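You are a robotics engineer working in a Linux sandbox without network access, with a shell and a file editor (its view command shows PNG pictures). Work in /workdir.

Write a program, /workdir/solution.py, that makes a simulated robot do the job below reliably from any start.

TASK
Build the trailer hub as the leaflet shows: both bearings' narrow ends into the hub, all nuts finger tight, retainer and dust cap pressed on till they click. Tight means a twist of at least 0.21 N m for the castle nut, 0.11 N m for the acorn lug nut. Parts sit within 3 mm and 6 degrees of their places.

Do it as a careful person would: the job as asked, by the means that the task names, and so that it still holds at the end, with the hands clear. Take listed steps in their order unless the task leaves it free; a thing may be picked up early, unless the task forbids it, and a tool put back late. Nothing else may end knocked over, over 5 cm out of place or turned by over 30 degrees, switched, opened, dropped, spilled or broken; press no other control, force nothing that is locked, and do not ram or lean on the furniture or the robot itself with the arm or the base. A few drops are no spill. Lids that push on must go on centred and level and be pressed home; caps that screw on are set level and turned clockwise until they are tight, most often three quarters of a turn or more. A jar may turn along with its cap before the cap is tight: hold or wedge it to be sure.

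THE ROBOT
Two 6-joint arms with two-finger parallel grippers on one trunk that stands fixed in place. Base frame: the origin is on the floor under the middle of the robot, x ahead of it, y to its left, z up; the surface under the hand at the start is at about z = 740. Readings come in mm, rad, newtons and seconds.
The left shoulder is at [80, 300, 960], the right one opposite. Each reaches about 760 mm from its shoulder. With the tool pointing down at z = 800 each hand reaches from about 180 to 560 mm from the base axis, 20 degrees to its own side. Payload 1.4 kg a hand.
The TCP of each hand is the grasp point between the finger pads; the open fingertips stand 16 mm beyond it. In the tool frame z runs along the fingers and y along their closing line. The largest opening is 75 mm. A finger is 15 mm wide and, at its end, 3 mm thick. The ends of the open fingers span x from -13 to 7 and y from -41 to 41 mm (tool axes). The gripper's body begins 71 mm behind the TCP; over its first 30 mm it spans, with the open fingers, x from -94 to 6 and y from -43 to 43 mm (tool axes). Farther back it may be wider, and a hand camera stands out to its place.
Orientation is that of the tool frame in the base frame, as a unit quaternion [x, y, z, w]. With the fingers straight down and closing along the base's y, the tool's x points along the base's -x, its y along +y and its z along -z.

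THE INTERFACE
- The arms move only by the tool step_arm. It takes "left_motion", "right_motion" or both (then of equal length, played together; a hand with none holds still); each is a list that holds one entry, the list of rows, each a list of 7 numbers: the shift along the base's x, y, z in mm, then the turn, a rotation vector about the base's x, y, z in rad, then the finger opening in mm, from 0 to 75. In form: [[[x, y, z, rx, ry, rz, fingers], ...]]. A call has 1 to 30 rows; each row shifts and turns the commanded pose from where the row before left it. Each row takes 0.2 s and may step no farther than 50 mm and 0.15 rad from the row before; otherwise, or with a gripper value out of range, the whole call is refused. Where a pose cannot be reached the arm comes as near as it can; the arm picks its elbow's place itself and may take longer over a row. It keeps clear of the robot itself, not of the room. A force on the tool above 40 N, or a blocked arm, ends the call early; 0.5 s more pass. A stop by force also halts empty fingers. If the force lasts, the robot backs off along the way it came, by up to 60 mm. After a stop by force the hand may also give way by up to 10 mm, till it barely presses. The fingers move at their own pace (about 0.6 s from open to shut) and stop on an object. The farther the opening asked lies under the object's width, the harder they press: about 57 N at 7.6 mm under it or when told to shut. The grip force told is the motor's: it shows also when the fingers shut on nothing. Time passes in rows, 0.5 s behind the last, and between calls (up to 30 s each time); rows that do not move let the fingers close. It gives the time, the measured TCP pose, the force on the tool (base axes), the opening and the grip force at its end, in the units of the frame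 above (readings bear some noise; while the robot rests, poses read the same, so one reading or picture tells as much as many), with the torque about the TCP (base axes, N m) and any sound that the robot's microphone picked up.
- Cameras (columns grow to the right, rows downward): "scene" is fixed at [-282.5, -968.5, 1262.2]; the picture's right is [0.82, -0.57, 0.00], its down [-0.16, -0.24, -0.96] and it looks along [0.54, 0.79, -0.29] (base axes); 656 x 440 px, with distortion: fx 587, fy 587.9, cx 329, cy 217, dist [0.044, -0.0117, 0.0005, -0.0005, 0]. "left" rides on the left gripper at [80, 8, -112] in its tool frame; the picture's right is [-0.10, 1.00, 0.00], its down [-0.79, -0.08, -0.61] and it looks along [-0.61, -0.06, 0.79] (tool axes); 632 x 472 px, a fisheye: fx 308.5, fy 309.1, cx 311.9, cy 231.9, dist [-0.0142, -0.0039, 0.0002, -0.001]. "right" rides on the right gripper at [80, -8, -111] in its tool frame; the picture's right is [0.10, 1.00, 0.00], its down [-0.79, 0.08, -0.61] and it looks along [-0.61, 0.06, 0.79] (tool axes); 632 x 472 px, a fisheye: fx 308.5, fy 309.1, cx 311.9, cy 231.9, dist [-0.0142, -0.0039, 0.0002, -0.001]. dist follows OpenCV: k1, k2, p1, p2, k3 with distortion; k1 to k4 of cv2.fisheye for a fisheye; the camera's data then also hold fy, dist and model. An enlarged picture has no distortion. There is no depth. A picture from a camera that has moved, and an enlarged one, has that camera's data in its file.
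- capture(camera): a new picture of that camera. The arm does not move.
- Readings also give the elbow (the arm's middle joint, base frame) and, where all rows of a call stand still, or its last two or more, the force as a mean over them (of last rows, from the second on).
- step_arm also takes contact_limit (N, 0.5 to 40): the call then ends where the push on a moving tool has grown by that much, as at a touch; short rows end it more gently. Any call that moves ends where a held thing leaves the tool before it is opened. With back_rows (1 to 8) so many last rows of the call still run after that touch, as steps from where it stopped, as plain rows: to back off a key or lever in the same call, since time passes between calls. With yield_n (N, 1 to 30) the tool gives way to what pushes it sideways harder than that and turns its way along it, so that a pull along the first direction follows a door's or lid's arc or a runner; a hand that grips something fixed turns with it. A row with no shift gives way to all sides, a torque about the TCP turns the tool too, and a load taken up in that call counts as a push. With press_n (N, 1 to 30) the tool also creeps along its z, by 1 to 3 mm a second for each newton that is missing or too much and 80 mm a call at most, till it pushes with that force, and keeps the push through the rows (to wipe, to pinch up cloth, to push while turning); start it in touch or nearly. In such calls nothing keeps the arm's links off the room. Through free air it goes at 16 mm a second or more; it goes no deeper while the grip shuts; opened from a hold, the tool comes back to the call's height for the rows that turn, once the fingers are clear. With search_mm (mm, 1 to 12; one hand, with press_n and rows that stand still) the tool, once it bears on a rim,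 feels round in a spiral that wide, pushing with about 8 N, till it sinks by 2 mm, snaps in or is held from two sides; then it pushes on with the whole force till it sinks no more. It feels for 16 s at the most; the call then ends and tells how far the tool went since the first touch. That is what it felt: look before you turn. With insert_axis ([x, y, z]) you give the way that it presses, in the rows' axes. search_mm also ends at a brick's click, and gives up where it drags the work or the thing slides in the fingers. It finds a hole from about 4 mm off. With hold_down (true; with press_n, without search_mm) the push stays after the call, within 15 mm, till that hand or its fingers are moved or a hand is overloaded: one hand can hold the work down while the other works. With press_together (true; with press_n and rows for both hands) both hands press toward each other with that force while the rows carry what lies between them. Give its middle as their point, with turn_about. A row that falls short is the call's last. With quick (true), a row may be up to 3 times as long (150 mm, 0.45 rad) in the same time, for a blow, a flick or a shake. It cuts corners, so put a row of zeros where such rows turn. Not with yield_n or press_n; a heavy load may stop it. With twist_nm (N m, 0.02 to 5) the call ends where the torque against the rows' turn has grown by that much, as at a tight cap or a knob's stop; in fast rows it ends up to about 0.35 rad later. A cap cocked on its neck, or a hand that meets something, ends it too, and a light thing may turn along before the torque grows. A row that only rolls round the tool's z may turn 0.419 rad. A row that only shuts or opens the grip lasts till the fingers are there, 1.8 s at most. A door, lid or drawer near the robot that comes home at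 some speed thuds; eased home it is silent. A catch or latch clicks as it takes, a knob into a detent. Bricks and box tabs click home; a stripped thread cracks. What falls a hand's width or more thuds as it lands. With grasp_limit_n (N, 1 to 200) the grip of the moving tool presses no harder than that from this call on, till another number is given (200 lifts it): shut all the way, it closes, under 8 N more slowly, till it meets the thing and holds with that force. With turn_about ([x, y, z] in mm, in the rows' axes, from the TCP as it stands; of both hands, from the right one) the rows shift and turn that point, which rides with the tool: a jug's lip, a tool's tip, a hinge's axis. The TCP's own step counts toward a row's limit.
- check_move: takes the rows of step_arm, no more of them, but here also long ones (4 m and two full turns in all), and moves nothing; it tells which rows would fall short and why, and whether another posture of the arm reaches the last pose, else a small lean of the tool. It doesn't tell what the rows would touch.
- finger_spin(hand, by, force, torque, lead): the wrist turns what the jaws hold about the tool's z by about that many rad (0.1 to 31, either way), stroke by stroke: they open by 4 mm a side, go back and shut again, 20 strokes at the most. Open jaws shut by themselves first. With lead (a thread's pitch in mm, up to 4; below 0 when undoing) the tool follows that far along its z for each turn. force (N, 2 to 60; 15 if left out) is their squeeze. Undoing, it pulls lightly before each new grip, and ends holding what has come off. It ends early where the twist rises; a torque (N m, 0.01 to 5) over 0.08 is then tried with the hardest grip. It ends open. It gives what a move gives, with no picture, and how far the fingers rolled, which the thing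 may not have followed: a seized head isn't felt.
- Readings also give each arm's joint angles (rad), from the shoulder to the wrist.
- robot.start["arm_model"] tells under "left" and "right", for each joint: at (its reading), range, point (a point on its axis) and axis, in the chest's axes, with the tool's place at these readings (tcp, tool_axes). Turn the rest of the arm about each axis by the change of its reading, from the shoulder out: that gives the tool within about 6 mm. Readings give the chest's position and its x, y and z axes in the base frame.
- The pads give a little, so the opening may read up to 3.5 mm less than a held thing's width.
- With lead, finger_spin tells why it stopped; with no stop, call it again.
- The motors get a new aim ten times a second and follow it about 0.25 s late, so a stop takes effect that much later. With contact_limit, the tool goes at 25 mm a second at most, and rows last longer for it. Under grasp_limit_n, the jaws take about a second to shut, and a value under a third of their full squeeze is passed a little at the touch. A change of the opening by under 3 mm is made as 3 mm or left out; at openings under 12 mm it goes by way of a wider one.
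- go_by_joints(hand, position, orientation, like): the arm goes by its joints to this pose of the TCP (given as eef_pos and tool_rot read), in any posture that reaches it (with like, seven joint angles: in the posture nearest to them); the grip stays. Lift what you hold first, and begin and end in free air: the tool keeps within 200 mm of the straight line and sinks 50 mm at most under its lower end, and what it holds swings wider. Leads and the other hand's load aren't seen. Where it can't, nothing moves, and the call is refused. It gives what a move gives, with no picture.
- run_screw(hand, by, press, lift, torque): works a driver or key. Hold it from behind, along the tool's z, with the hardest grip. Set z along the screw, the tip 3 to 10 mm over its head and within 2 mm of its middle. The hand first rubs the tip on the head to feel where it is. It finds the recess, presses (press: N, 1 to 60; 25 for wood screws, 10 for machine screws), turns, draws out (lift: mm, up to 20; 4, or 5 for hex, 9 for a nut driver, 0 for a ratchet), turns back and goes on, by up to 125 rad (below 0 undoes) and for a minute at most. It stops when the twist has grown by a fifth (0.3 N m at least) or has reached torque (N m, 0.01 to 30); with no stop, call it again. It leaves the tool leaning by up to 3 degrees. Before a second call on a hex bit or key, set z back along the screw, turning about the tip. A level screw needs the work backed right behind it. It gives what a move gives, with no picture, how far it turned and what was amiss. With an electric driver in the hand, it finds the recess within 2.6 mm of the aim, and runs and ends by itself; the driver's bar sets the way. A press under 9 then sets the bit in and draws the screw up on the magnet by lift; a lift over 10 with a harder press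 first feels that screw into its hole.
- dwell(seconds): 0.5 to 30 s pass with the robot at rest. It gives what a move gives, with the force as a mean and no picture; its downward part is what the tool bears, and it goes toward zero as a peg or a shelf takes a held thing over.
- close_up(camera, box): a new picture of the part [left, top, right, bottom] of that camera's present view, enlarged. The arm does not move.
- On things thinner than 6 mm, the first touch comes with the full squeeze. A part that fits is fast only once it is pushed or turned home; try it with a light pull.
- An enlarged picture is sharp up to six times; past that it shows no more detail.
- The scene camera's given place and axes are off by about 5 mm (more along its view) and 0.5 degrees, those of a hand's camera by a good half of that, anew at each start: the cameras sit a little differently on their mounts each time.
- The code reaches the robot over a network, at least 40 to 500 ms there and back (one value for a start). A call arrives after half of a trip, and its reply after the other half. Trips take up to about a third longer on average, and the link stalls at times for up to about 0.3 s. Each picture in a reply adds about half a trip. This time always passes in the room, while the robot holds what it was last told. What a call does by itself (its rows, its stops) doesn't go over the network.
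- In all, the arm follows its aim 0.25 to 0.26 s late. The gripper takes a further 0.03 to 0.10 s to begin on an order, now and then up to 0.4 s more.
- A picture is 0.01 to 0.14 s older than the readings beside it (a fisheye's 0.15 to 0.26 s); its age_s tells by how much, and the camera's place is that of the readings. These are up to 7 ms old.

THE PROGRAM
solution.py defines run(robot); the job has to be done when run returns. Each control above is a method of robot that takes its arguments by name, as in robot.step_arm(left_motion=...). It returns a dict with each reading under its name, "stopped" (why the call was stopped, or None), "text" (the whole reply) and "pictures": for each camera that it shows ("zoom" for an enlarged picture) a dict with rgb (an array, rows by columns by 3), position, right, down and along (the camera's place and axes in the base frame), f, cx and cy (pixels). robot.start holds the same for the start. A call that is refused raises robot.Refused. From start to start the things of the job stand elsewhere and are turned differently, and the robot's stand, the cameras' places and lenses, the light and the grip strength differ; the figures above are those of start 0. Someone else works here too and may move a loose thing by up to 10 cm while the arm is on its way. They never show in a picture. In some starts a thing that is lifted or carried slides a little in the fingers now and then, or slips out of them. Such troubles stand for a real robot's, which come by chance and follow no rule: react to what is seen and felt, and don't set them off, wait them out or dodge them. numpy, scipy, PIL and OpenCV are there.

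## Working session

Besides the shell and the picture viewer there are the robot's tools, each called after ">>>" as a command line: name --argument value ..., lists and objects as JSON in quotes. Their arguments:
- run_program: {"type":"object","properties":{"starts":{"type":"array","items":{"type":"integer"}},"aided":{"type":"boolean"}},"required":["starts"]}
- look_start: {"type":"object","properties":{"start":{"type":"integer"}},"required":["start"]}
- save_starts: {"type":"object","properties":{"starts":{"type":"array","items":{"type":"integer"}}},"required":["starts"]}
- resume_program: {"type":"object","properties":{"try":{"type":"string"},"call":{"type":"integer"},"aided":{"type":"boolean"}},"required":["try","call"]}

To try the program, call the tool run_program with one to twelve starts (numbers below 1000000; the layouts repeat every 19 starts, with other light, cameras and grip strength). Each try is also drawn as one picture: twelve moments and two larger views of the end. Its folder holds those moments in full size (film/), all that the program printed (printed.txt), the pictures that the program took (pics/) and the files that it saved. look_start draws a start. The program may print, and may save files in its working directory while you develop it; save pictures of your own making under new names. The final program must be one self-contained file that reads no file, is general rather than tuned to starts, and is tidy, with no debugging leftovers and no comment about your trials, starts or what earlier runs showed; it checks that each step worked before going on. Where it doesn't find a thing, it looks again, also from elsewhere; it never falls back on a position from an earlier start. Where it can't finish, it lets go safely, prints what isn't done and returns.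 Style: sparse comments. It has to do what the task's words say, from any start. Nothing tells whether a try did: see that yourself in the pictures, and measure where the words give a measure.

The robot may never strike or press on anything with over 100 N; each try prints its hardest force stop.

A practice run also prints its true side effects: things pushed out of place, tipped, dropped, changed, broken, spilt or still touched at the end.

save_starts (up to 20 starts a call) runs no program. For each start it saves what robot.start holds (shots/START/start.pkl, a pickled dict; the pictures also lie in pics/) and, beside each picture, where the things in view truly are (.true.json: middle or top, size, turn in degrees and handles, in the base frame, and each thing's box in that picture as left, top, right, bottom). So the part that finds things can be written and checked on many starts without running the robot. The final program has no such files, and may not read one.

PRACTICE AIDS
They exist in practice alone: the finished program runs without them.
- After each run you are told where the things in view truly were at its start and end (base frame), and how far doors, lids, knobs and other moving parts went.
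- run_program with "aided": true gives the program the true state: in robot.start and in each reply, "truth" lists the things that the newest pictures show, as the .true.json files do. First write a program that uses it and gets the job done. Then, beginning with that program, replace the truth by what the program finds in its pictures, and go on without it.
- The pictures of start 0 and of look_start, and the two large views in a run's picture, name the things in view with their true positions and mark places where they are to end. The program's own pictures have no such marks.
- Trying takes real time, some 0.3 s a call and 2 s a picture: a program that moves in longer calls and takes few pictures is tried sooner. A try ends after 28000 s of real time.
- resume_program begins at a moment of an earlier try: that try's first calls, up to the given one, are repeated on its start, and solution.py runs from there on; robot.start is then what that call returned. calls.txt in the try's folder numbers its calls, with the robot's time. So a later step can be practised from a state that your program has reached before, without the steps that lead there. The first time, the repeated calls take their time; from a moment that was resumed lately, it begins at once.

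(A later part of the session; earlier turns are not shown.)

```bash
cd /workdir && cat src/5_room.py src/6_job.py; cat dev/x17.py; cat dev/devtools.py; cat build.py
```

```text
# ---------------------------------------------------------------- things and free room

class Kind:
    def __init__(self, name, shape, radius, height, width=None, pinch=6.0, sides=0, grain=0.25, gain=1.0, weight=0.0):
        self.name, self.shape, self.radius, self.height = name, shape, radius, height
        self.width, self.pinch, self.sides, self.grain, self.gain = width or 2 * radius, pinch, sides, grain, gain
        self.middle, self.span, self.weight = height / 2, math.hypot(radius, height / 2), weight

    def spins(self, pose):
        """The poses that look different when the thing is turned about its axis."""
        return [pose @ Pose(R=about(2, a)) for a in (np.arange(6) * np.pi / 3 / self.sides if self.sides else [0.0])]

    def nearest(self, pose, like):
        """Of the poses that look the same, the one most like another."""
        if not self.sides:
            return Pose(pose.p, swing(like.axis, pose.axis) @ like.R)
        return max((pose @ Pose(R=about(2, 2 * np.pi * k / self.sides)) for k in range(self.sides)),
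                   key=lambda same: same.R[:, 0] @ like.R[:, 0])

    def posed(self, centre, axis, spin=0.0):
        """The pose with this middle and axis; unspun, its y is level."""
        R = about(2, bearing_of(axis)) @ about(1, angle(axis, Z)) @ about(2, spin)
        return Pose(centre - self.middle * R[:, 2], R)

    def rise(self, axis):
        """How high the middle lies over the lowest point."""
        return self.middle * abs(axis[2]) + min(self.radius, self.width / 2 + 0.3) * math.hypot(*axis[:2])


def upended(shape, height):
    return [Lathe(np.vstack([piece.a, piece.b[-1:]])[::-1] * [1, -1] + [0, height], faint=(5, 6, 7))
            for piece in shape]


seal = Kind("grease seal", SEAL, 25, 9.6)
inner = Kind("inner bearing", BEARING, 21.4, 14.6)
outer = Kind("outer bearing", upended(BEARING, 14.6), 21.4, 14.6, pinch=14.5)
hub = Kind("hub", HUB, 72, 75, width=57.8, pinch=63, sides=5, grain=0.45, weight=7)
washer = Kind("washer", WASHER, 18.5, 2.9, pinch=3)
castle = Kind("castle nut", CASTLE, 16.5, 16.2, width=28.6, pinch=8, sides=6, grain=0.2)
retainer = Kind("retainer", RETAINER, 19.9, 14.6, pinch=10)
cap = Kind("dust cap", CAP, 27.5, 36, width=49, pinch=20)
lug = Kind("lug nut", LUG, 11, 34.7, width=19.1, pinch=20, sides=6, grain=0.2, gain=1.8)
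stand = Kind("stand", STAND, 96, 149.3, sides=2, grain=0.5)
board = Kind("board", BOARD, 177, 18, sides=1, grain=1.0)


class Thing:
    def __init__(self, kind, pose):
        self.kind, self.pose, self.evidence = kind, pose, 999.0

    @property
    def centre(self):
        return self.pose @ (self.kind.middle * Z)

    def solids(self):
        kind, axis, p, yaw = self.kind, self.pose.axis, self.pose.p, bearing_of(self.pose.R[:, 0])
        if kind is stand:
            return [solid(p, 0, 10, (60, 75), yaw), solid(p, 0, 52, (24, 24), yaw), solid(p + 44 * Z, 0, 7, (39, 39), yaw),
                    solid(p, 23.2, 58), solid(p, 19.1, 68), solid(p, 12.5, 131), solid(p, 9.4, 149.3),
                    *(solid(self.pose @ [x, y, 0], 6, 15) for x, y in rectangle(49.3, 64.3))]
        if kind is board:
            return [solid(p, 0, 10, (130, 120), yaw), solid(self.pose @ [85, 10, 0], 0, 18, (5, 13), yaw),
                    *(solid(self.pose @ [x, y, 0], 6, 18) for x, y in PEGS)]
        if kind is hub and axis[2] > 0.97:
            return [solid(p, 29, 75), solid(p + 44 * Z, 72, 9), *(solid(top - 18 * Z, 6.5, 18) for top in self.pose @ STUDS)]
        level, rise = math.hypot(*axis[:2]), kind.rise(axis)
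        if level > 0.8:
            return [solid(self.centre - rise * Z, 0, 2 * rise, (kind.middle, kind.radius), bearing_of(axis))]
        radius = kind.width / 2 if kind is cap and self.pose.p[2] > TABLE + 100 else kind.radius
        return [solid(self.centre - rise * Z, radius + kind.middle * level / 2, 2 * rise)]


def solid(foot, radius, height, half=(0, 0), yaw=0.0):
    """An upright box with rounded corners."""
    return [*foot[:2], math.cos(yaw), math.sin(yaw), *half, radius, foot[2], foot[2] + height]


def gaps(balls, solids):
    """The least room between each set of balls (x, y, z, radius) and the solids or the table."""
    x, y, z, radius = np.moveaxis(balls[..., None].astype(np.float32), -2, 0)
    cx, cy, c, s, a, b, r, z0, z1 = np.array(solids, np.float32).T
    u, v = abs((x - cx) * c + (y - cy) * s) - a, abs((y - cy) * c - (x - cx) * s) - b
    out = np.hypot(u.clip(0), v.clip(0)) + np.maximum(u, v).clip(None, 0) - r
    over = np.maximum(z0 - z, z - z1)
    distance = np.hypot(out.clip(0), over.clip(0)) + np.maximum(out, over).clip(None, 0)
    return (distance - radius).min((-1, -2))


def gripper_balls(side, opening):
    rows = ((14.8, -5.5, 3, 1.5), (8, -10, 3, 2.2), (0, -16, 4, 2.9), (-12, -25, 4, 4.5), (-27, -37, 4, 6.5),
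            (-45, -58, 4, 8.5), (-62, -84, 5, 10))
    return np.array([(x, way * (opening / 2 + r), z, r) for z, back, n, r in rows
                     for x in np.linspace(back, 7.3 - r, n) for way in (1, -1)]
                    + [(x, y, -70, 9) for x in np.linspace(-85, -2, 6) for y in np.linspace(-34, 34, 7)]
                    + [(-44, 0, -112, 34), (-44, 0, -166, 42), (80, 8 * side, -111, 19)]
                    + [(x, 4 * side, -111, 8) for x in (5, 25, 45)])


def part_balls(kind, hold):
    rings = [(29, 0), (29, 30), (72, 48), (50, 48)] if kind is hub else [(kind.radius, 0), (kind.radius, kind.height)]
    points = [(x, y, z) for radius, z in rings for x, y in polygon(radius, 14 if kind is hub else 8)]
    return np.c_[hold @ (points + [(0, 0, 0)]), np.zeros(len(points) + 1)]


def arm_balls(side, postures, tool):
    chain = frames(side, np.atleast_2d(postures))
    (elbow, _), (wrist, _), (p, R) = chain[2], chain[3], chain[-1]
    forearm = elbow[:, None] + np.linspace(0, 1, 6)[:, None] * (wrist - elbow)[:, None]
    points = np.concatenate([p[:, None] + tool[:, :3] @ R.transpose(0, 2, 1), forearm], 1)
    return np.dstack([points, np.tile(np.r_[tool[:, 3], [45] * 6], (len(points), 1))])


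def sweep(corners, step=0.05):
    """Postures along straight joint moves from corner to corner."""
    return np.vstack([np.linspace(a, b, int(abs((b - a) * [2, 2, 2, 1, 1, 1]).max() / step) + 2)[1:]
                      for a, b in zip(corners, corners[1:])])


# ---------------------------------------------------------------- the workplace

class Bench:
    """What is known of the table, and the moves that go by it."""

    def __init__(self, robot):
        self.left, self.right = self.hands = Hand(robot, "left"), Hand(robot, "right")
        self.things, self.mounted, self.sightings = [], [], []
        self.stand = self.board = self.hub = self.started = self.mat = None
        self.debug = []  #dev
        self.fixtures = [solid([0, 0, 0], 0, TABLE, (2000, 2000)), solid([0, 0, 0], 0, 860, (174, 440)),
                         solid([0, 0, 0], 70, 1600), solid([60, 300, 0], 75, 1060), solid([60, -300, 0], 75, 1060)]
        self.unknown = [solid([500, 150, 0], 0, 900, (300, 560)), solid([760, 150, 0], 0, 1010, (90, 700))]
        self.random, self.setbacks = np.random.default_rng(0), 0
        import devtools; devtools.D.clock = lambda: max(h.reply['time_s'] for h in self.hands)  #dev

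    def solids(self, hand, skip=(), planning=True):
        """What a hand has to keep clear of; in a plan, the other arm has made way."""
        other = self.right if hand is self.left else self.left
        bulk = np.array([(0, 0, -10, 50), (-44, 0, -85, 75), (-44, 0, -166, 45), (70, 0, -111, 30)])
        balls = arm_balls(other.side, PARKED if planning else other.q, bulk)[0]
        things = [t for t in (*self.things, *self.mounted, self.stand, self.board, None if planning else self.started)
                  if t and t not in skip and t is not hand.held]
        return (self.fixtures + self.unknown + [s for thing in things for s in thing.solids()]
                + [solid(ball[:3] - ball[3] * Z, ball[3], 2 * ball[3]) for ball in balls])

    def room(self, hand, postures, opening=None, skip=(), laden=True, planning=True):
        tool = gripper_balls(hand.side, max(hand.opening, hand.width) if opening is None else opening)
        if laden and hand.held:
            tool = np.vstack([tool, part_balls(hand.held.kind, hand.hold)])
        balls, solids = arm_balls(hand.side, postures, tool), np.array(self.solids(hand, skip, planning))
        low, high = (balls[..., :3] - balls[..., 3:]).min((0, 1)), (balls[..., :3] + balls[..., 3:]).max((0, 1))
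        size = (np.hypot(solids[:, 4], solids[:, 5]) + solids[:, 6] + 40)[:, None]
        near = ((solids[:, :2] + size > low[:2]) & (solids[:, :2] - size < high[:2])).all(1) & (solids[:, 8] > low[2] - 40)
        near[0] = True
        return gaps(balls, solids[near]).clip(None, 40)

    def travel(self, hand, goal):
        """Go to a pose by a way that keeps well clear of everything."""
        hand.local = np.zeros(6)
        start, end = hand.q, inverse(hand.side, goal)
        ends = self.room(hand, [start, end], planning=False) - 2
        best = None
        for attempt in range(600):
            corners = [start, *(self.detour(hand, *way, attempt).clip(*EASY) for way in ((start, end), (end, start))), end]
            path = sweep(corners if attempt else [start, end])
            if (best is None or len(path) < len(best)) and ease(path).min() > min(0, ease(start), ease(end)) - 0.01:
                tips, slope = frames(hand.side, path)[-1][0], 0.2 / (1 + attempt / 150)
                need = np.minimum(*(min(e, 12) + slope * np.linalg.norm(tips - p, axis=1)
                                    for e, p in zip(ends, (hand.pose.p, goal.p)))).clip(None, 10 + 100 * slope)
                if (self.room(hand, path, planning=False) >= need).all():
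                    best, last = path, min(attempt * 2, attempt + 10, 599) if best is None else last
            if best is not None and attempt >= last:
                log('  travel', hand.name, goal.p, 'attempts', attempt, 'n', len(best))  #dev
                hand.anchor()
                stride = 1 if hand.held and hand.held.kind is hub else 2
                return hand.follow(best[::-stride][::-1])
        raise Trouble("no free way")

    def detour(self, hand, q, other, boldness):
        """A posture to pass on leaving one for another: raised, or drawn back along the tool."""
        chance, size = self.random, min(1 + boldness / 20, 6)
        if boldness % 2:
            lift = [0, -0.15, -0.1, 0.25, 0, 0] * chance.uniform(0, size, 6) + chance.normal(0, min(boldness / 500, 0.3), 6)
            return q + chance.uniform(0, 0.35) * (other - q) + lift
        pose = forward(hand.side, q)
        way = chance.uniform() * Z - chance.uniform() * pose.axis + chance.normal(0, size / 12, 3)
        return inverse(hand.side, pose.shifted(unit(way) * chance.uniform(10, 30) * size))

    def make_way(self, hand):
        """Draw the other arm back and to its side."""
        other = self.right if hand is self.left else self.left
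        parked = forward(other.side, PARKED)
        if np.linalg.norm(other.pose.p - parked.p) > 40:
            self.travel(other, parked)

    def ground(self, point):
        """The height of the table, the board, its rib or the stand's plate under a point."""
        for thing, middle, half, height in ((self.board, (85, 10), (9, 13), 18), (self.board, 0, (130, 120), 10),
                                            (self.stand, 0, (60, 75), 10)):
            if thing and (abs((thing.pose.inv @ point)[:2] - middle) < half).all():
                return TABLE + height
        return TABLE

    def uneven(self, point, radius):
        """Whether a thing at a point may lean on an edge, a peg or a screw."""
        bumps = [thing.pose @ [x, y, 0] for thing, places in ((self.board, PEGS), (self.stand, rectangle(49.3, 64.3))) if thing
                 for x, y in places]
        return (any(self.ground(point + [x, y, 0]) != self.ground(point) for x, y in polygon(radius + 5, 16))
                or any(np.linalg.norm((bump - point)[:2]) < radius + 9 for bump in bumps))

from aid import *
import devtools, traceback, time
class Abort(Exception): pass
class Dev(Job):
    troubles=0
    def checkpoint(self,name):
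        if name=='trouble':
            self.troubles+=1; name='trouble%d'%self.troubles
        try: save(self,name)
        except Exception as e: log('nosave',repr(e))
        if self.troubles>=LIMIT or devtools.D.clock()>3600: raise Abort()
LIMIT=8
def run(robot):
    job=Dev(Counter(robot))
    try:
        try: job.build(); print('DONE troubles',job.troubles,'cpu',int(time.process_time()))
        except Trouble as t: print('Stopped',t,len(job.mounted)); log(traceback.format_exc())
        job.leave()
    except Exception as e:
        log(traceback.format_exc()); print('FAILED',repr(e),len(job.mounted))
import numpy as np, cv2, os, pickle, time
np.set_printoptions(precision=2, suppress=True, linewidth=220)
class D: n=0; on=True; clock=lambda: 0; sink=None; raw=0; keep=True
def fmt(a): return '%.2f'%a if isinstance(a,(float,np.floating)) else a
def log(*a):
    if D.on:
        with open('log.txt','a') as f: print('%6.1f'%D.clock(),*map(fmt,a),file=f)
def overlay(patch,items,label='',size=340):
    import lib
    scale=size/patch.rgb.shape[0]
    im=cv2.resize(patch.rgb[:,:,::-1].copy(),(size,size),interpolation=cv2.INTER_CUBIC if scale>1 else cv2.INTER_AREA)
    im=(255*(im/255.)**0.75).astype(np.uint8)
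    for it in items:
        shape,pose=it[:2]; others=it[2] if len(it)>2 else ()
        P,T=lib.outline_of(shape,pose,patch.pose.p,others)
        if not len(P): continue
        uv,n,_=patch.project(pose@P,T@pose.R.T)
        for (u,v),(a,b) in zip((uv+.5)*scale-.5,n):
            cv2.line(im,(int((u-b)*16),int((v+a)*16)),(int((u+b)*16),int((v-a)*16)),(0,0,255),1,cv2.LINE_AA,4)
    cv2.putText(im,label,(3,14),0,0.45,(0,255,255),1)
    return im
def trace(name,patch,items,score=0):
    if not D.on and D.sink is None: return
    D.n+=1
    im=overlay(patch,items,'%d %s %.2f t%.0f'%(D.n,name,score,D.clock()))
    if D.sink is not None: D.sink.append(im)
    else:
        os.makedirs('tr',exist_ok=True); cv2.imwrite('tr/%03d_%s.jpg'%(D.n,name.replace(' ','')),im)
def keep(obj):
    if D.on and D.keep:
        os.makedirs('raw',exist_ok=True); D.raw+=1; pickle.dump(obj,open('raw/%03d.pkl'%D.raw,'wb'))
def sheet(ims,cols,f='/tmp/m.png',size=None):
    if size: ims=[cv2.resize(i,(size,int(size*i.shape[0]/i.shape[1])),interpolation=cv2.INTER_AREA) for i in ims]
    h=max(i.shape[0] for i in ims); w=max(i.shape[1] for i in ims)
    M=np.zeros(((len(ims)+cols-1)//cols*h,cols*w,3),np.uint8)
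    for k,i in enumerate(ims): M[k//cols*h:k//cols*h+i.shape[0],k%cols*w:k%cols*w+i.shape[1]]=i
    cv2.imwrite(f,M)
def moved(h,before,aims):
    if D.on:
        with open('moves.pkl','ab') as f: pickle.dump(dict(side=h.side,t=h.reply['time_s'],before=before,aim0=h.aim,aims=np.array(aims),read=h.read,held=h.held and h.held.kind.name,adrift=h.adrift,force=h.force,torque=np.array(h.reply[h.name+'_ft_torque']),text=h.reply['text']),f)
def truth_of(hand):
    return getattr(hand,'truth',None) or []
def tell(hand,*names,above=0):
    T=[t for t in hand.reply.get('truth') or [] if any(n in t['name'] for n in names) and t['centre'][2]>above]
    if T: log('     truth',*['%s %s y%d t%d;'%(t['name'][-8:],t['centre'],t['yaw'],t['tilt']) for t in T])
def compare(hand,step,target):
    key={'inner bearing':'bearing','outer bearing':'bearing','hub':'wheel hub'}.get(step.kind.name,step.kind.name)
    c=hand.part@np.array([0,0,step.kind.middle]); T=[t for t in truth_of(hand) if key in t['name']]
    if not T: return
    t=min(T,key=lambda t:np.linalg.norm(np.array(t['centre'])-c)); H=[(t['centre'],t['yaw']) for t in truth_of(hand) if 'wheel hub' in t['name']]
    log('     cmp',step.kind.name,'rel',c-target.p,'true',t['centre'],'tilt',t['tilt'],'hub',H,'toolx',hand.pose.R[:,0])
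import sys,glob,re
src=''.join(open(f).read() for f in sorted(glob.glob('/workdir/src/*.py')))
open('/workdir/dev/lib.py','w').write(src)
if len(sys.argv)>1 and sys.argv[1]=='final':
    out=''.join(l for l in src.splitlines(True) if not l.rstrip().endswith('#dev'))
    open('/workdir/solution.py','w').write(out.rstrip()+'\n')
elif len(sys.argv)>1:
    import shutil,time,os
    d='/workdir/dev/snap/%d'%time.time(); os.makedirs(d,exist_ok=True); open(d+'/lib.py','w').write(src)
    open('/workdir/solution.py','w').write("import sys; sys.path[:0]=['%s','/workdir/dev']\nfrom lib import *\nfrom devtools import *\n"%d+open(sys.argv[1]).read())
```

```bash
cd /workdir && cat src/6b_survey.py
```

```text
# ---------------------------------------------------------------- looking round

GRID = np.dstack(np.meshgrid(np.arange(170, 800, 2.0), np.arange(-420, 700, 2.0), [TABLE + 8], indexing="ij"))
LOOKOUTS = [(330, -260), (570, -240), (450, -120), (330, -20), (570, 60), (330, 230), (570, 400), (330, 500)]
PARTS = [seal, inner, outer, hub, washer, castle, retainer, cap] + 5 * [lug]


def plan_view(hand, picture):
    """The table as seen from straight above, and where the picture shows it past the fingers."""
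    rgb, known = picture.sample(GRID, 2)
    ray = (GRID - picture.pose.p) @ picture.pose.R @ hand.mount.R.T
    return rgb, known & (ray[..., 0] > -0.53 * ray[..., 2])


def disc(size):
    return cv2.getStructuringElement(cv2.MORPH_ELLIPSE, (size, size))


def grown(mask, size):
    return cv2.dilate(mask.astype(np.uint8), disc(size)) > 0


def shrunk(mask, size):
    return ~grown(~mask, size)


def opened(mask, size):
    return grown(shrunk(mask, size), size)


def blobs(mask, least):
    count, labels, stats, _ = cv2.connectedComponentsWithStats(mask.astype(np.uint8))
    return [labels == k for k in sorted(range(1, count), key=lambda k: -stats[k, 4]) if stats[k, 4] >= least]


def hull_of(cells):
    corners = cv2.convexHull(np.clip(cells, -5000, 5000).round().astype(np.int32)[:, ::-1])
    return cv2.fillConvexPoly(np.zeros(GRID.shape[:2], np.uint8), corners, 1) > 0


def cell_of(points):
    return (points - GRID[0, 0])[..., :2] / 2


def on_ray(eye, points, height):
    return eye + (points - eye) * ((height - eye[2]) / np.minimum(points[..., 2:] - eye[2], -1))


def shadow(solids, eye):
    """The cells of the plan view that solids cover as seen from eye."""
    mask = np.zeros(GRID.shape[:2], bool)
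    for x, y, c, s, a, b, r, *heights in solids:
        rim = [(u + a * np.sign(u), v + b * np.sign(v)) for u, v in polygon(r + 0.01, 12, 0.1)]
        points = np.array([(x + c * u - s * v, y + s * u + c * v, z) for u, v in rim for z in heights])
        mask |= hull_of(cell_of(on_ray(eye, points, TABLE + 8)))
    return mask


def hues(rgb):
    """How much redder than blue, and how much greener than either."""
    r, g, b = np.moveaxis(np.log(rgb + 8.0), -1, 0)
    return r - b, g - np.maximum(r, b)


def green_plate(rgb, known):
    """About where the stand's plate lies, going by its near edge."""
    green = opened(known & (hues(rgb)[1] > 0.08) & (GRID[..., 1] > -200) & (GRID[..., 0] < 680), 5)
    for blob in blobs(grown(green, 21), 900):
        x, y, _ = GRID[blob & green].T
        return np.array([x.min() + 60, (y.min() + y.max()) / 2, TABLE])


def share_in_view(picture, thing):
    uv = picture.project(thing.pose @ outline_of(thing.kind.shape, thing.pose, picture.pose.p)[0])
    return ((uv > 0) & (uv < picture.rgb.shape[1::-1])).all(1).mean()


def axes_at(tilts, count):
    return [about(2, 2 * np.pi * k / count) @ about(1, tilt * DEGREE) @ Z
            for tilt in tilts for k in range(count if tilt % 180 else 1)]


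def ways_to_lie(kind, oddness):
    """The axes and spins of a part that lies plainly (0), leans on an edge (1) or has tumbled (2)."""
    if kind is lug:
        return [(axis, np.pi / 6 * (abs(axis[2]) < 0.9)) for axis in axes_at(([92], [0, 68, 114], [180, 45])[oddness], 24)]
    tumbled = [] if kind is outer else [90] if kind in (seal, inner, washer) else [90, 180]
    axes = axes_at(([0], [14, 29], tumbled)[oddness], (1, 8, 16)[oddness])
    return [(axis, spin * DEGREE) for axis in axes for spin in ((0, 15, 30, 45) if kind is castle else (0,))]


def evidence(patch, shape, pose, others):
    """By how many mm a shape's edges that show in the patch outweigh those that do not."""
    points, tangents = outline_of(shape, pose, patch.pose.p, others)
    if len(points) < 12:
        return -99.0
    uv, normal, _ = patch.project(pose @ points, tangents @ pose.R.T)
    g = patch.profiles(uv, normal, np.arange(-2, 2.1, 0.5))
    peak = g[:, 2:-2].max(1)
    apart = (uv[:, None] - uv) * patch.grain
    crowd = np.exp(-(apart ** 2).sum(2) / 18 - (apart * normal[:, None]).sum(2) ** 2 / 0.7).sum(1) / 7.5
    return float(((edginess(peak) * (peak >= 0.97 * g.max(1)) - 0.33) / crowd * patch.covers(uv)).sum())


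class Survey(Bench):
    def viewpoint(self, hand, point, distance, slant, heading):
        """The tool pose that shows a point from a distance, slant away from the vertical."""
        R = tool_axes(heading, slant - 13 * DEGREE)
        return Pose(point - distance * tool_axes(heading, slant)[:, 2] - R @ hand.mount.p, R)

    def usable(self, hand, pose):
        q = inverse(hand.side, pose)
        return ease(q) > 0.03 and self.room(hand, q)[0] > 25

    def overlook(self, hand, point, distance=400, aside=0.0, slant=0):
        """Bring the camera over a point, about as asked, and take in the whole view."""
        self.make_way(hand)
        point = np.array([*point[:2], TABLE + 10])
        ahead = bearing_of(point - shoulder(hand.side))
        views = itertools.product(range(220, 700, 40), range(12, 64, 6), np.arange(-5, 6) * 0.3)
        for far, tilt, turned in sorted(views, key=lambda v: abs(v[0] - distance) / 5 + abs(v[1] - slant) + 18 * abs(v[2] - aside)):
            pose = self.viewpoint(hand, point, far, tilt * DEGREE, ahead + turned)
            if self.usable(hand, pose):
                hand.opening = 75.0
                self.travel(hand, pose)
                return hand.look()
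        raise Trouble("no view of the table")

    def hand_for(self, point):
        return self.left if point[1] > -10 else self.right

    @staticmethod
    def screens(hand):
        """What hides a part of the view: the fingers and what they hold."""
        return [(fingers(hand.width), hand.pose)] + ([(hand.held.kind.shape, hand.part)] if hand.held else [])

    @staticmethod
    def fix_camera(hand, pictures):
        """Find where the camera truly sits from the fingertips, which stay put while the table passes."""
        rgb = np.median([picture.rgb for picture in pictures], 0).astype(np.uint8)
        kind = Kind("fingers", fingers(75), 45, 10, grain=0.3)
        guesses = [Pose(unit(hand.mount.p) * depth) for depth in np.arange(-14, 14.1, 2)]
        pose, score = locate(Picture({**hand.lens, "rgb": rgb}, hand.mount), kind, guesses, 10, (5, 0.002), tries=5)
        log('camera', hand.name, pose.p, score)  #dev
        hand.mount = pose.inv @ hand.mount

    def sight_landmark(self, hand, read, picture, thing, reach):
        """Look for the stand or the board in a picture, and note how it lay to the tool."""
        tool, ray = picture.pose @ hand.mount.inv, unit(thing.centre - picture.pose.p)
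        guesses = [thing.pose.shifted(0.75 * depth * ray).turned(about(2, a))
                   for depth in np.arange(-reach, reach + 1, 8) for a in ((0, -0.06, 0.06) if reach > 20 else (0,))]
        pose, score = locate(picture, thing.kind, guesses, reach, (8, 0.04), [(fingers(75), tool)])
        log('  seen', thing.kind.name, hand.name, pose and pose.p - thing.pose.p, score)  #dev
        if score > 0.45:
            self.sightings.append((hand, read, thing, tool.inv @ pose))
            self.calibrate(hand)
        return score > 0.45

    def calibrate(self, hand):
        """Fit an arm's joint offsets to its sightings; the left arm's also fix the places of what it saw."""
        sightings = [sighting[1:] for sighting in self.sightings if sighting[0] is hand]
        loose = [thing for thing in (self.stand, self.board) if thing and hand is self.left]

        def place(x):
            for thing, (px, py, yaw) in zip(loose, x[6:].reshape(-1, 3)):
                thing.pose = Pose([px, py, TABLE], about(2, yaw))

        def misfit(x):
            place(x)
            parts = [x[:6] / 0.03, (x - start)[6:] / 100]
            for read, thing, seen in sightings:
                pose, middle = forward(hand.side, read + x[:6]) @ seen, thing.kind.middle * Z
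                blur = np.linalg.norm(seen.p - hand.mount.p) / 200
                parts += [(pose @ middle - thing.centre) / blur, rotvec(pose.R @ thing.pose.R.T) / blur / 0.004]
            return np.concatenate(parts)

        start = np.concatenate([hand.offsets, *([*t.pose.p[:2], bearing_of(t.pose.R[:, 0])] for t in loose)])
        fit = least_squares(misfit, start, loss="soft_l1", x_scale=[0.01] * 6 + [3, 3, 0.01] * len(loose))
        hand.offsets = fit.x[:6]
        place(fit.x)
        log('calibrate', hand.name, np.degrees(fit.x[:6]), fit.x[6:], 'rms', np.sqrt((fit.fun[len(start):].reshape(-1, 6) ** 2).mean(0)))  #dev

    def find_stand(self, hand):
        points = [self.stand.pose.p if self.stand else (480, 200), (440, 80), (470, 330), (560, 200), (370, 200)] * 3
        for _ in range(15):
            point = points.pop(0)
            plate = green_plate(*plan_view(hand, self.overlook(hand, point)))
            if plate is not None and np.linalg.norm(plate[:2] - point[:2]) > 70:
                points.insert(0, plate)
            elif plate is not None:
                if hand is self.left:
                    self.stand = Thing(stand, Pose(plate))
                if self.sight_landmark(hand, hand.read, hand.look((plate + 70 * Z, 165)), self.stand, 64):
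                    return
        raise Trouble("cannot find the stand")

    def study_stand(self, hand, count):
        """Look at the stand from postures as unlike as can be."""
        chance, seen = self.random, [hand.q]
        for _ in range(count):
            poses = (self.viewpoint(hand, self.stand.centre, chance.uniform(230, 330 if hand is self.left else 600),
                                    chance.uniform(18, 60) * DEGREE, chance.uniform(-1.8, 1.8)) for _ in range(300))
            poses = list(itertools.islice((pose for pose in poses if self.usable(hand, pose)), 20))
            with contextlib.suppress(Trouble):
                self.travel(hand, max(poses, default=hand.pose, key=lambda pose: min(
                    np.linalg.norm((inverse(hand.side, pose) - q) * [1, 2, 2, 1, 1, 0.4]) for q in seen)))
                picture = hand.look((self.stand.centre, 135))
                if self.sight_landmark(hand, hand.read, picture, self.stand, 32 if len(seen) < 3 else 16):
                    seen.append(hand.q)

    def get_bearings(self):
        """Find the stand, the board and the table's edges, and how the arms and their cameras truly sit."""
        for hand in self.hands:
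            hand.anchor()
            hand.line(hand.pose.shifted([0, 0, 950 - hand.pose.p[2]]))
        views = []
        for point in LOOKOUTS:
            hand = self.hand_for(point)
            picture = self.overlook(hand, point)
            views.append((hand, hand.read, picture))
        for hand, count in ((self.left, 6), (self.right, 2)):
            self.fix_camera(hand, [picture for who, _, picture in views if who is hand])
            self.find_stand(hand)
            self.study_stand(hand, count)
        lookouts = views[:]
        self.find_board(views)
        for (hand, read, picture), thing in itertools.product(lookouts, filter(None, (self.board, self.stand))):
            picture.pose = forward(hand.side, read + hand.offsets) @ hand.mount
            if share_in_view(picture, thing) > 0.6 and np.linalg.norm(thing.centre - picture.pose.p) < 560:
                self.sight_landmark(hand, read, picture, thing, 24)
        self.chart(*self.mosaic(views))

    def mosaic(self, views):
        """How much warmer in colour than the mat each cell is, by the steepest view of it, and which were seen."""
        warmth, steepest = np.zeros(GRID.shape[:2]), np.full(GRID.shape[:2], 0.45)
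        for hand, read, picture in views:
            picture.pose = forward(hand.side, read + hand.offsets) @ hand.mount
            rgb, known = plan_view(hand, picture)
            steep = known * -unit(GRID - picture.pose.p)[..., 2]
            warm = hues(rgb)[0]
            warmth = np.where(steep > steepest, warm - np.percentile(warm[known], 15), warmth)
            steepest = np.maximum(steepest, steep)
        return warmth, steepest > 0.45

    def find_board(self, views):
        wood = opened(self.mosaic(views)[0] > 0.62, 25)
        for blob in blobs(wood, 5000)[:1]:
            (x, y), _, yaw = cv2.minAreaRect(GRID[blob][:, :2].astype(np.float32))
            self.board = Thing(board, Pose([x, y, TABLE], about(2, ((yaw + 45) % 90 - 135) * DEGREE)))
            for hand in self.hands:
                for point in (self.board.centre, self.board.centre + 30 * X):
                    picture = self.overlook(hand, point, 440, self.random.uniform(-0.5, 0.5))
                    views.append((hand, hand.read, picture))
                    self.sight_landmark(hand, hand.read, picture, self.board, 32)

    def chart(self, warmth, known):
        """Mark out the mat and the leaflet, and see where the hub lies."""
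        mat = opened(known & (warmth < 0.2), 9)
        self.mat = hull_of(np.argwhere(np.any(blobs(mat, 3000), 0)))
        overhead = np.array([400, 0, 1e5])
        grey = known & ~mat & ~shadow([s for t in (self.stand, self.board) if t for s in t.solids()], overhead)
        depth = cv2.distanceTransform((grey & self.mat).astype(np.uint8), cv2.DIST_L2, 5) * (GRID[..., 0] < 660)
        peaks = np.argwhere((depth == cv2.dilate(depth, disc(61))) & (depth > 15))
        for i, j in sorted(peaks, key=lambda peak: peak[0] / 10 - depth[tuple(peak)])[:4]:
            if self.find_hub(GRID[i, j]):
                grey &= np.linalg.norm((GRID - self.things[-1].centre)[..., :2], axis=-1) > 100
                break
        self.unknown = []
        for blob in blobs(opened(grey & grown(self.mat, 41) & (GRID[..., 0] > 560) & (abs(GRID[..., 1] - 170) < 480), 31), 2000)[:1]:
            front = np.array([GRID[column.argmax(), j] for j, column in enumerate(blob.T) if column.any()])
            lines = [(about(2, a), front @ about(2, a)) for a in np.arange(-25, 26) * DEGREE]
            R, local = max(lines, key=lambda line: (line[1][:, 0] < np.percentile(line[1][:, 0], 10) + 6).sum())
            foot = local[local[:, 0] < np.percentile(local[:, 0], 10) + 14]
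            x, y, half = np.median(foot[:, 0]) - 5, (foot[0, 1] + foot[-1, 1]) / 2, 445 - min(np.ptp(foot[:, 1]), 420) / 2
            self.unknown = [solid(R @ [x + 100 + 14 * k, y, TABLE], 0, 40 * k + 40, (100 - 14 * k, half), bearing_of(R[:, 0]))
                            for k in range(7)]
            log('leaflet', R @ [x + 100, y, 0], bearing_of(R[:, 0]) / DEGREE, half)  #dev

    def find_hub(self, point):
        hand = self.hand_for(point)
        picture = self.overlook(hand, point)
        guesses = hub.spins(Pose([*point[:2], self.ground(point)]))
        pose, score = locate(picture, hub, guesses, 70, (8, 0.06), self.screens(hand))
        if score > 0.3:
            picture = hand.look((pose @ (45 * Z), 110))
            pose, score = locate(picture, hub, hub.spins(pose), 10, (6, 0.06), self.screens(hand))
        log('hub?', point, pose and pose.p, score)  #dev
        if score > 0.5:
            self.things.append(self.grounded(Thing(hub, pose), picture.pose.p))
        return score > 0.5

    def grounded(self, thing, eye):
        """Slide a thing along its line of sight till it rests on what is under it."""
        centre, axis = thing.centre, thing.pose.axis
        for level in (Z, -Z):
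            if angle(axis, level) < (5 if self.uneven(centre, thing.kind.span) else 12) * DEGREE:
                thing.pose, axis = thing.pose.turned(swing(axis, level), centre), level
        downhill = unit(axis * [1, 1, 0]) * np.sign(axis[2])
        if thing.kind is lug:
            downhill *= -14 * (abs(axis[2]) > 0.15)
        else:
            downhill *= 0.8 * thing.kind.radius * (abs(axis[2]) > 0.6)
        height = self.ground(centre + downhill) + thing.kind.rise(axis)
        if abs(height - centre[2]) < 16:
            thing.pose = thing.pose.shifted(on_ray(eye, centre, height) - centre)
        return thing

    def oddities(self, hand, picture, passed):
        """The cells in good view whose colour is not that of the mat, the board, the plate or a known thing."""
        rgb, known = plan_view(hand, picture)
        eye, (warmth, green) = picture.pose.p, hues(rgb)
        plate, wood = (shadow(t.solids()[:1] if t else [], eye) for t in (self.stand, self.board))
        hidden = shadow(self.stand.solids()[1:] + self.unknown + [s for t in self.things + self.mounted for s in t.solids()], eye)
        known &= shrunk(self.mat, 13) & ~grown(hidden, 7) & (unit(GRID - eye)[..., 2] < -0.62) & ~passed
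        bare = known & ~plate & ~wood
        if bare.sum() < 200:
            return known & False
        warmth -= np.median(warmth[bare])
        plain = (((warmth < 0.16) & ~shrunk(plate | wood, 9)) | ((green > 0.03) & grown(plate, 9))
                 | ((warmth > 0.56) & (warmth < 1.2) & grown(wood, 9)))
        rim = grown(plate | wood, 9) & ~shrunk(plate | wood, 9)
        return known & (opened(~plain, 5) | (opened(~plain, 3) & ~rim) | ((green > 0.08) & ~grown(plate, 9)))

    def identify(self, hand, picture, spot, kinds, floor=None):
        """The part, of some kinds, that a picture shows near a spot of the plan view, and the evidence for it."""
        eye, floor, fits = picture.pose.p, floor or self.ground(spot), [(0.0, None)]
        others = self.screens(hand) + [(t.kind.shape, t.pose) for t in [self.stand, *self.mounted, *self.things]
                                       if t.kind.height > 40 and np.linalg.norm(t.centre - spot) < 260]
        patches = {gain: [Patch(picture, spot, 52, grain, gain) for grain in (0.7, 0.3)] for gain in {k.gain for k in kinds}}

        def attempt(kind, guesses, reach, count, doubt):
            coarse, fine = patches[kind.gain]
            hits = [hit for guess in guesses for hit in search(coarse, kind.shape, guess, reach, others[:1])]
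            for _, prior in sorted(hits, key=lambda hit: -hit[0])[:count]:
                pose = refine(coarse, kind.shape, prior, prior, (3, 0.1), others, (4, 3, 2, 2))
                pose = refine(fine, kind.shape, pose, prior, (3, 0.1), others, (4, 3, 2))
                fits.append((evidence(fine, kind.shape, pose, others) - doubt, Thing(kind, pose)))
                self.debug.append((round(fits[-1][0]), kind.name, oddness))  #dev
            return max(fits, key=lambda fit: fit[0])

        for oddness, enough in enumerate((70, 45, 35)):
            for kind in kinds:
                guesses = [kind.posed(on_ray(eye, spot, floor + kind.rise(axis) - 4 * (oddness == 1)), axis, spin)
                           for axis, spin in ways_to_lie(kind, oddness)]
                weight, thing = attempt(kind, guesses, 20, 6 if kind is lug else 3, 6 * (oddness > 0))
            if weight > enough and (oddness or not self.uneven(thing.centre, thing.kind.span)):
                break
        if thing and thing.kind is lug:
            heading = bearing_of(thing.pose.axis)
            guesses = [lug.posed(thing.centre, about(2, heading + a) @ [1, 0, -0.04], spin)
                       for a in (-0.15, 0, 0.15, 3, 3.14, 3.3) for spin in (np.pi / 6, 0)]
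            weight, thing = attempt(lug, guesses, 8, 8, 0)
        if thing: trace(thing.kind.name, patches[thing.kind.gain][1], [(thing.kind.shape, thing.pose, others)], weight)  #dev
        return weight, thing

    def lacking(self, known=None):
        """The kinds of part that are not among some things, or all that are known; a bearing may lie either way up."""
        count = collections.Counter(inner if kind is outer else kind for kind in PARTS)
        count.subtract(inner if t.kind is outer else t.kind for t in (self.things + self.mounted if known is None else known))
        return [kind for kind in dict.fromkeys(PARTS) if count[inner if kind is outer else kind] > 0]

    def take_fix(self, hand, picture):
        """Make the hand's reckoning agree with the nearest landmark in a whole view."""
        for thing in sorted(filter(None, (self.board, self.hub or self.stand)), key=lambda t: np.linalg.norm(t.centre - picture.pose.p)):
            if share_in_view(picture, thing) > 0.55:
                pose, score = locate(picture, thing.kind, [thing.pose], 24, (5, 0.015), self.screens(hand), tries=2)
                if score > 0.5:
                    hand.register(pose @ (thing.kind.middle * Z), thing.centre)
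                    log('  fix', thing.kind.name, pose @ (thing.kind.middle * Z) - thing.centre, score)  #dev
                    picture.pose = hand.eye
                    return

    def scan(self, hand, picture):
        """Name whatever unknown things a whole view shows."""
        self.take_fix(hand, picture)
        passed, kinds = np.zeros(GRID.shape[:2], bool), [kind for kind in self.lacking(self.mounted) if kind is not hub]
        for _ in range(14):
            found = blobs(shrunk(grown(self.oddities(hand, picture, passed), 9), 9), 40)
            if not found or not self.lacking():
                return
            cells = GRID[found[0]]
            far = cells[np.linalg.norm(cells - cells.mean(0), axis=1).argmax()]
            spot = cells[np.linalg.norm(cells - far, axis=1) < 68].mean(0)
            weight, thing = self.identify(hand, hand.look((spot, 60)), spot, kinds)
            sure = thing and weight > (55 if thing.kind not in self.lacking() else 30 if thing.kind is lug else 45)
            if sure:
                thing.evidence = weight
                self.note(self.grounded(thing, picture.pose.p))
            passed |= np.linalg.norm(GRID - spot, axis=-1) < (8 if sure else 26)

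    def note(self, thing):
        """Keep a thing in mind, unless there is better evidence for its spot; it may have been moved there."""
        log('found', thing.kind.name, thing.centre, 'tilt', angle(thing.pose.axis, Z) / DEGREE, thing.evidence)  #dev
        rivals = [t for t in self.things if np.linalg.norm(thing.centre - t.centre) < 0.35 * (thing.kind.width + t.kind.width)]
        if all(thing.evidence > t.evidence for t in rivals):
            single = thing.kind not in (inner, outer, lug)
            self.things = [t for t in self.things if t not in rivals and not (single and t.kind is thing.kind)] + [thing]

    def survey(self, first=()):
        """Look over the table, from ever other sides, till every part is accounted for."""
        chance = self.random
        views = [(point, 330, aside, 0) for point in first for aside in (0, -0.9, 0.9)] + [(point, 400, 0, 0) for point in LOOKOUTS]
        for _ in range(2):
            views += [(self.stand.centre + [30, 0, 0], 320, aside, 30) for aside in (-1.5, 1.5, 0)]
            views += [(point + chance.uniform(-60, 60, 2), 350, chance.uniform(-1.2, 1.2), 25) for point in np.array(LOOKOUTS)]
        for point, distance, aside, slant in views:
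            if not self.lacking():
                break
            hand = self.hand_for(point)
            if hub in self.lacking():
                self.find_hub(np.array([*point[:2], TABLE]))
            self.scan(hand, self.overlook(hand, point, distance, aside, slant))
```

```bash
cd /workdir; ls; ls dev | tr '\n' ' '; cat dev/dry.py; cat dev/aid.py | head -60
```

```text
build.py
dev
m.sh
pics
raw.sh
runs
shots
solution.py
src
st.sh
start0
__pycache__ aid.py arm0.py base0.py bundle1.py bundle2.py cam.py d1.py d2.py d3.py d4.py d5.py d6.py devtools.py dry.py exp.py fake.py kcal.py kin.py lib.py mont.py mv.py mv2.py old pv.py shapes.py snap t_cal.py t_cal2.py t_fing.py t_fric.py t_fric2.py t_id.py t_lag.py t_lag2.py t_lag3.py t_lag4.py t_lag5.py t_lug.py t_seal.py t_seal2.py t_survey.py truth.pkl vis.py vtool.py x1.py x10.py x11.py x12.py x13.py x14.py x15.py x16.py x17.py x2.py x3.py x4.py x5.py x6.py x7.py x8.py x9.py import sys,os,time,pickle,types,traceback; sys.path.insert(0,'/workdir/dev')
import lib,devtools,aid,fake
from lib import *
os.makedirs('/tmp/dry',exist_ok=True); os.chdir('/tmp/dry')
TRUTH=pickle.load(open('/workdir/dev/truth.pkl','rb')); hub.weight=0
def send(h,aims,**o):
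    B=h.B; qs=[]
    for a in aims:
        f=friction(h.side,h.read); h.read=np.clip(h.read,a+SAG-f,a+SAG+f); qs.append(h.q)
    h.aim=np.array(aims[-1]); B.t+=.2*len(aims)+.7; h.reply=dict(h.reply)
    h.reply[h.name+'_gripper_width']=h.opening if h.opening not in (0,34) else (h.held or B.nut or B.aimed).kind.width
    skip=[t for t in B.things if np.linalg.norm(t.pose@(t.kind.pinch*Z)-h.pose@PINCH)<(14 if t.kind is not hub else 30)]
    if len(qs)>2 and h.opening>0:
        r=B.room(h,np.array(qs),h.width if h.held else h.opening,skip,laden=False).min()
        if r<-3.6: B.bumps.append((round(float(r)),B.step,[f.name for f in traceback.extract_stack()][-5:-2]))
Hand.send=send; Hand.anchor=lambda h:None; Hand.call=lambda h,*a,**k:None
Hand.look=lambda h,*s: (setattr(h.B,'pics',h.B.pics+1),types.SimpleNamespace(pose=h.eye))[1]
Hand.push=lambda h,f,p: h.heard.append('snap')
class Dry(Job):
    nut=aimed=None; step=None
    def survey(s,first=()): raise Trouble('survey asked')
    def calibrate(s,h): pass
    def see(s,hand,thing,reach,picture=None,others=()): s.pics+=1; s.aimed=thing; return thing.pose
    def feel(s,*a): pass
    def grasped(s,h,k): return True
    def sight(s,hand,step,picture): return s.base(step)
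    def inspect(s,step,least=0): return Pose(s.base(step)@(step.seat*Z),s.started.pose.R)
    def touch_down(s,hand,point,most,step=4):
        if hand.held: hand.line(hand.pose.shifted(-8*Z))
    def restage(s,t,w): super().restage(t,w); s.notes.append('re:'+t.kind.name[:3])
    def bring_on(s,step): s.notes.append('%s%+d'%(step.kind.name[:3].upper(),lean_of(s.left.hold))); super().bring_on(step)
    def stroke(s,hand,arc,sq,tw,pace=.135):
        r=super().stroke(hand,arc,sq,tw,pace); s.turned+=r[0]; return r[0],s.turned>4
    def screw(s,step,nut):
        s.nut,s.turned=nut,0; w=s.wrench(step); s.notes.append('w%d/%d'%(w.gape-step.kind.width+.1,w.span/DEGREE+.1)); super().screw(step,nut); s.nut=None
    def fit(s,step): s.step=step.kind.name; s.turned=0; super().fit(step)
    def recover(s,step,t):
        s.notes.append('!!'+str(t))
        if s.setbacks>2: raise KeyError
        super().recover(step,t)
def make(n,seed=0):
    B=Dry(fake.Fake(n)); B.random=np.random.default_rng(seed); B.t=B.pics=0; B.notes=[]; B.bumps=[]; devtools.D.clock=lambda:B.t
    for h in B.hands: h.B=B
    B.stand=Thing(stand,Pose([*aid.STANDS[n],TABLE])); B.mat=GRID[...,0]>235; B.unknown=[solid([860,200,0],0,1000,(100,240))]; rnd=np.random.default_rng(seed)
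    for t in TRUTH[n]:
        k=aid.kind_of(t); c=np.array(t['centre'],float)
        if 'board' in t['name']: B.board=Thing(board,Pose([*c[:2],TABLE],about(2,t['yaw']*DEGREE)))
        elif 'leaflet' in t['name']:
            R=about(2,((t['yaw']+45)%90-45)*DEGREE); x,y,_=R.T@c; x-=min(t['size'][:2])/2+5
            B.unknown=[solid(R@[x+100+14*j,y,TABLE],0,40*j+40,(100-14*j,240),bearing_of(R[:,0])) for j in range(7)]
        elif k:
            tilt=t['tilt'] if k is not outer else 180-t['tilt']
            B.things.append(Thing(k,k.posed(c,about(2,(t['yaw']+(90 if k is lug else 0))*DEGREE+np.pi*seed)@about(1,tilt*DEGREE)@Z,np.pi/6 if k is lug else rnd.uniform(0,6))))
    for t in B.things:
        if .1<angle(t.pose.axis,Z)<1 and t.kind is not lug:
            ups=[a for a in np.arange(36)*10*DEGREE if B.ground(t.centre+about(2,a)@X*t.kind.radius)>TABLE]
            if ups: t.pose=t.kind.posed(t.centre,about(2,bearing_of(-sum(about(2,a)@X for a in ups)))@about(1,angle(t.pose.axis,Z))@Z)
    for h in B.hands: h.read=inverse(h.side,Pose([380,300*h.side,1000],DOWN))
    for s in STEPS: s.clicked=False
    return B
if __name__=='__main__':
  seed=int(sys.argv[1])
  for n in map(int,sys.argv[2:]):
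    os.makedirs('/tmp/dry/%d'%n,exist_ok=True); os.chdir('/tmp/dry/%d'%n); open('log.txt','w'); B=make(n,seed); t0=time.process_time()
    try: B.assemble(); B.leave(); res='OK'
    except Exception as e: res='FAIL '+repr(e); log(traceback.format_exc())
    print(n,len(B.things)+len(B.mounted),res,'t%d p%d cpu%d'%(B.t,B.pics,time.process_time()-t0),' '.join(B.notes)[:330],'BUMPS %s'%sorted(B.bumps)[:1] if B.bumps else '',flush=True)
from lib import *
import lib
STANDS=[(445,97),(505,150),(400,250),(445,150),(500,300),(490,310),(480,275),(510,215),(455,285),(535,145),(430,280),(450,140),(500,210),(440,100),(435,150),(455,100),(500,150),(490,220),(440,260)]
import pickle,os,re
def layout(): return int(re.search(r'start(\d+)',os.getcwd()).group(1))%19
def kind_of(t):
    n=t['name']
    if 'bearing' in n: return outer if t['tilt']>120 else inner
    return {'hub grease seal':seal,'alloy wheel hub':hub,'spindle washer':washer,'castle nut':castle,'nut retainer':retainer,'hub dust cap':cap,'acorn lug nut':lug}.get(n)
def from_truth(B,T):
    for t in T:
        k=kind_of(t)
        if k is None: continue
        R=about(2,t['yaw']*DEGREE)
        B.things.append(Thing(k,Pose(np.array(t['centre'])-R@[0,0,k.middle],R)))
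def tell(reply,*names):
    for t in reply.get('truth') or []:
        if any(n in t['name'] for n in names): log('   truth',t['name'],t['centre'],'yaw',t['yaw'],'tilt',t['tilt'],t['foot_top_z'])
def state(B):
    return dict(hands=[dict(offsets=h.offsets,mount=(h.mount.p,h.mount.R),given=(h.given.p,h.given.R),aim=h.aim,adrift=h.adrift,opening=h.opening,held=B.things.index(h.held) if h.held else None,hold=(h.hold.p,h.hold.R) if h.hold else None,lens=h.lens) for h in B.hands],
      things=[(t.kind.name,t.pose.p,t.pose.R) for t in B.things],mounted=[(t.kind.name,t.pose.p,t.pose.R) for t in B.mounted],stand=(B.stand.pose.p,B.stand.pose.R),
      sightings=[(h.name,r,s.p,s.R,t.kind.name) for h,r,t,s in B.sightings],started=B.started and (B.started.kind.name,B.started.pose.p,B.started.pose.R),clicked=[s.clicked for s in STEPS],mat=B.mat,fixtures=B.fixtures,v=1,unknown=B.unknown,board=B.board and (B.board.pose.p,B.board.pose.R))
class Counter:
    def __init__(s,robot): s.r=robot; s.n=0; s.start=robot.start; s.Refused=robot.Refused
    def __getattr__(s,k):
        def f(**kw): s.n+=1; return getattr(s.r,k)(**kw)
        return f
def save(B,name):
    pickle.dump(state(B),open(name+'.state','wb')); log('SAVED',name,'after call',B.left.robot.n)
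def restore(robot,f,cls):
    S=pickle.load(open(f,'rb')); K={k.name:k for k in vars(lib).values() if isinstance(k,Kind)}
    robot.start['pictures']=dict(left=S['hands'][0]['lens'],right=S['hands'][1]['lens'])
    B=cls(robot); B.unknown=S.get('unknown',[])
    B.things=[Thing(K[n],Pose(p,R)) for n,p,R in S['things']]; B.mounted=[Thing(K[n],Pose(p,R)) for n,p,R in S['mounted']]; B.stand=Thing(stand,Pose(*S['stand']))
    B.mat=S.get('mat') if S.get('mat') is not None else GRID[...,0]>225; B.fixtures=S['fixtures'] if S.get('v') else B.fixtures
    for h,s in zip(B.hands,S['hands']):
        h.offsets,_,h.mount,h.aim,h.adrift,h.opening=s['offsets'],s.get('load',0),Pose(*s['mount']),s['aim'],s['adrift'] or s['held'] is None,s['opening']
        h.given=Pose(*s['given'])
        if not S.get('v'): h.mount=h.mount.shifted(X)
        h.held=None if s['held'] is None else B.things[s['held']]; h.hold=Pose(*s['hold']) if s['hold'] else None
    if S.get('started'): B.started=Thing(K[S['started'][0]],Pose(*S['started'][1:]))
    for s,c in zip(STEPS,S.get('clicked',[])): s.clicked=c
    B.hub=next((t for t in B.mounted if t.kind is hub),None)
    B.board=Thing(board,Pose(*S['board'])) if S.get('board') else None
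    B.sightings=[(getattr(B,n),r,B.board if k==['board'] else B.stand,Pose(p,R)) for n,r,p,R,*k in S['sightings']]
    return B
def find(B,kind): return [t for t in B.things if t.kind is kind][0]
def txt(h): return [l.replace('left_ft_','') for l in h.reply['text'].split('\n') if not re.match('time_s|left_[egj]|left_tool|left_mean|right_|chest|left joints|truth',l)]
def yaw(R): return math.atan2(R[1,0],R[0,0])
```

```bash
cd /workdir && ls -d */ | head; ls runs 2>/dev/null | tail -15; cat st.sh; cat /tmp/ed.py
```

```text
dev/
pics/
runs/
shots/
src/
start0/
047_start2
048_start19
048_start21
048_start24
048_start27
048_start29
048_start32
049_start27
049_start32
049_start38
049_start40
049_start42
049_start43
049_start48
049_start49
#!/bin/bash
# st.sh run t0 t1 : compact stroke listing
python3 - "$@" <<'P'
import sys,re,glob
r=glob.glob('/workdir/runs/'+sys.argv[1]+'*')[0]; t0,t1=map(float,sys.argv[2:4]); out=[]; last=''; n=0
for l in open(r+'/log.txt'):
    w=l.split()
    try: t=float(w[0])
    except: continue
    if not t0<=t<=t1: continue
    if w[1]=='regrip': last=' '.join('%.0f'%float(x) for x in re.findall(r'-?\d+\.?\d*',l[8:])); n+=1
    elif w[1]=='stroke':
        v=re.findall(r'-?\d+\.?\d*',l[8:]); out.append('%.0f r%d(%s) %4.0f%s w%.1f d(%s) tz%s'%(t,n,last,float(v[0]),'*' if 'True' in l else ' ',float(v[1]),' '.join('%.0f'%float(x) for x in v[2:5]),v[-1])); n=0
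    elif w[1]=='truth' and out: out[-1]+=' | '+' '.join('z%s y%s t%s'%m for m in re.findall(r'(\d+)\.0\] y(-?\d+) t(\d+)',l))
    elif w[1] in('TROUBLE','STEP','wrench','inspect'): out.append(' '.join(w)[:110])
print('\n'.join(out))
P
def sub(f,a,b,n=1):
    f='/workdir/'+f; s=open(f).read(); assert s.count(a)>=1,(f,a); open(f,'w').write(s.replace(a,b) if n==0 else s.replace(a,b,n))
def cut(f,a,b,new):
    f='/workdir/'+f; s=open(f).read(); i=s.index(a); j=s.index(b,i+1) if b else len(s); open(f,'w').write(s[:i]+new+s[j:])
```

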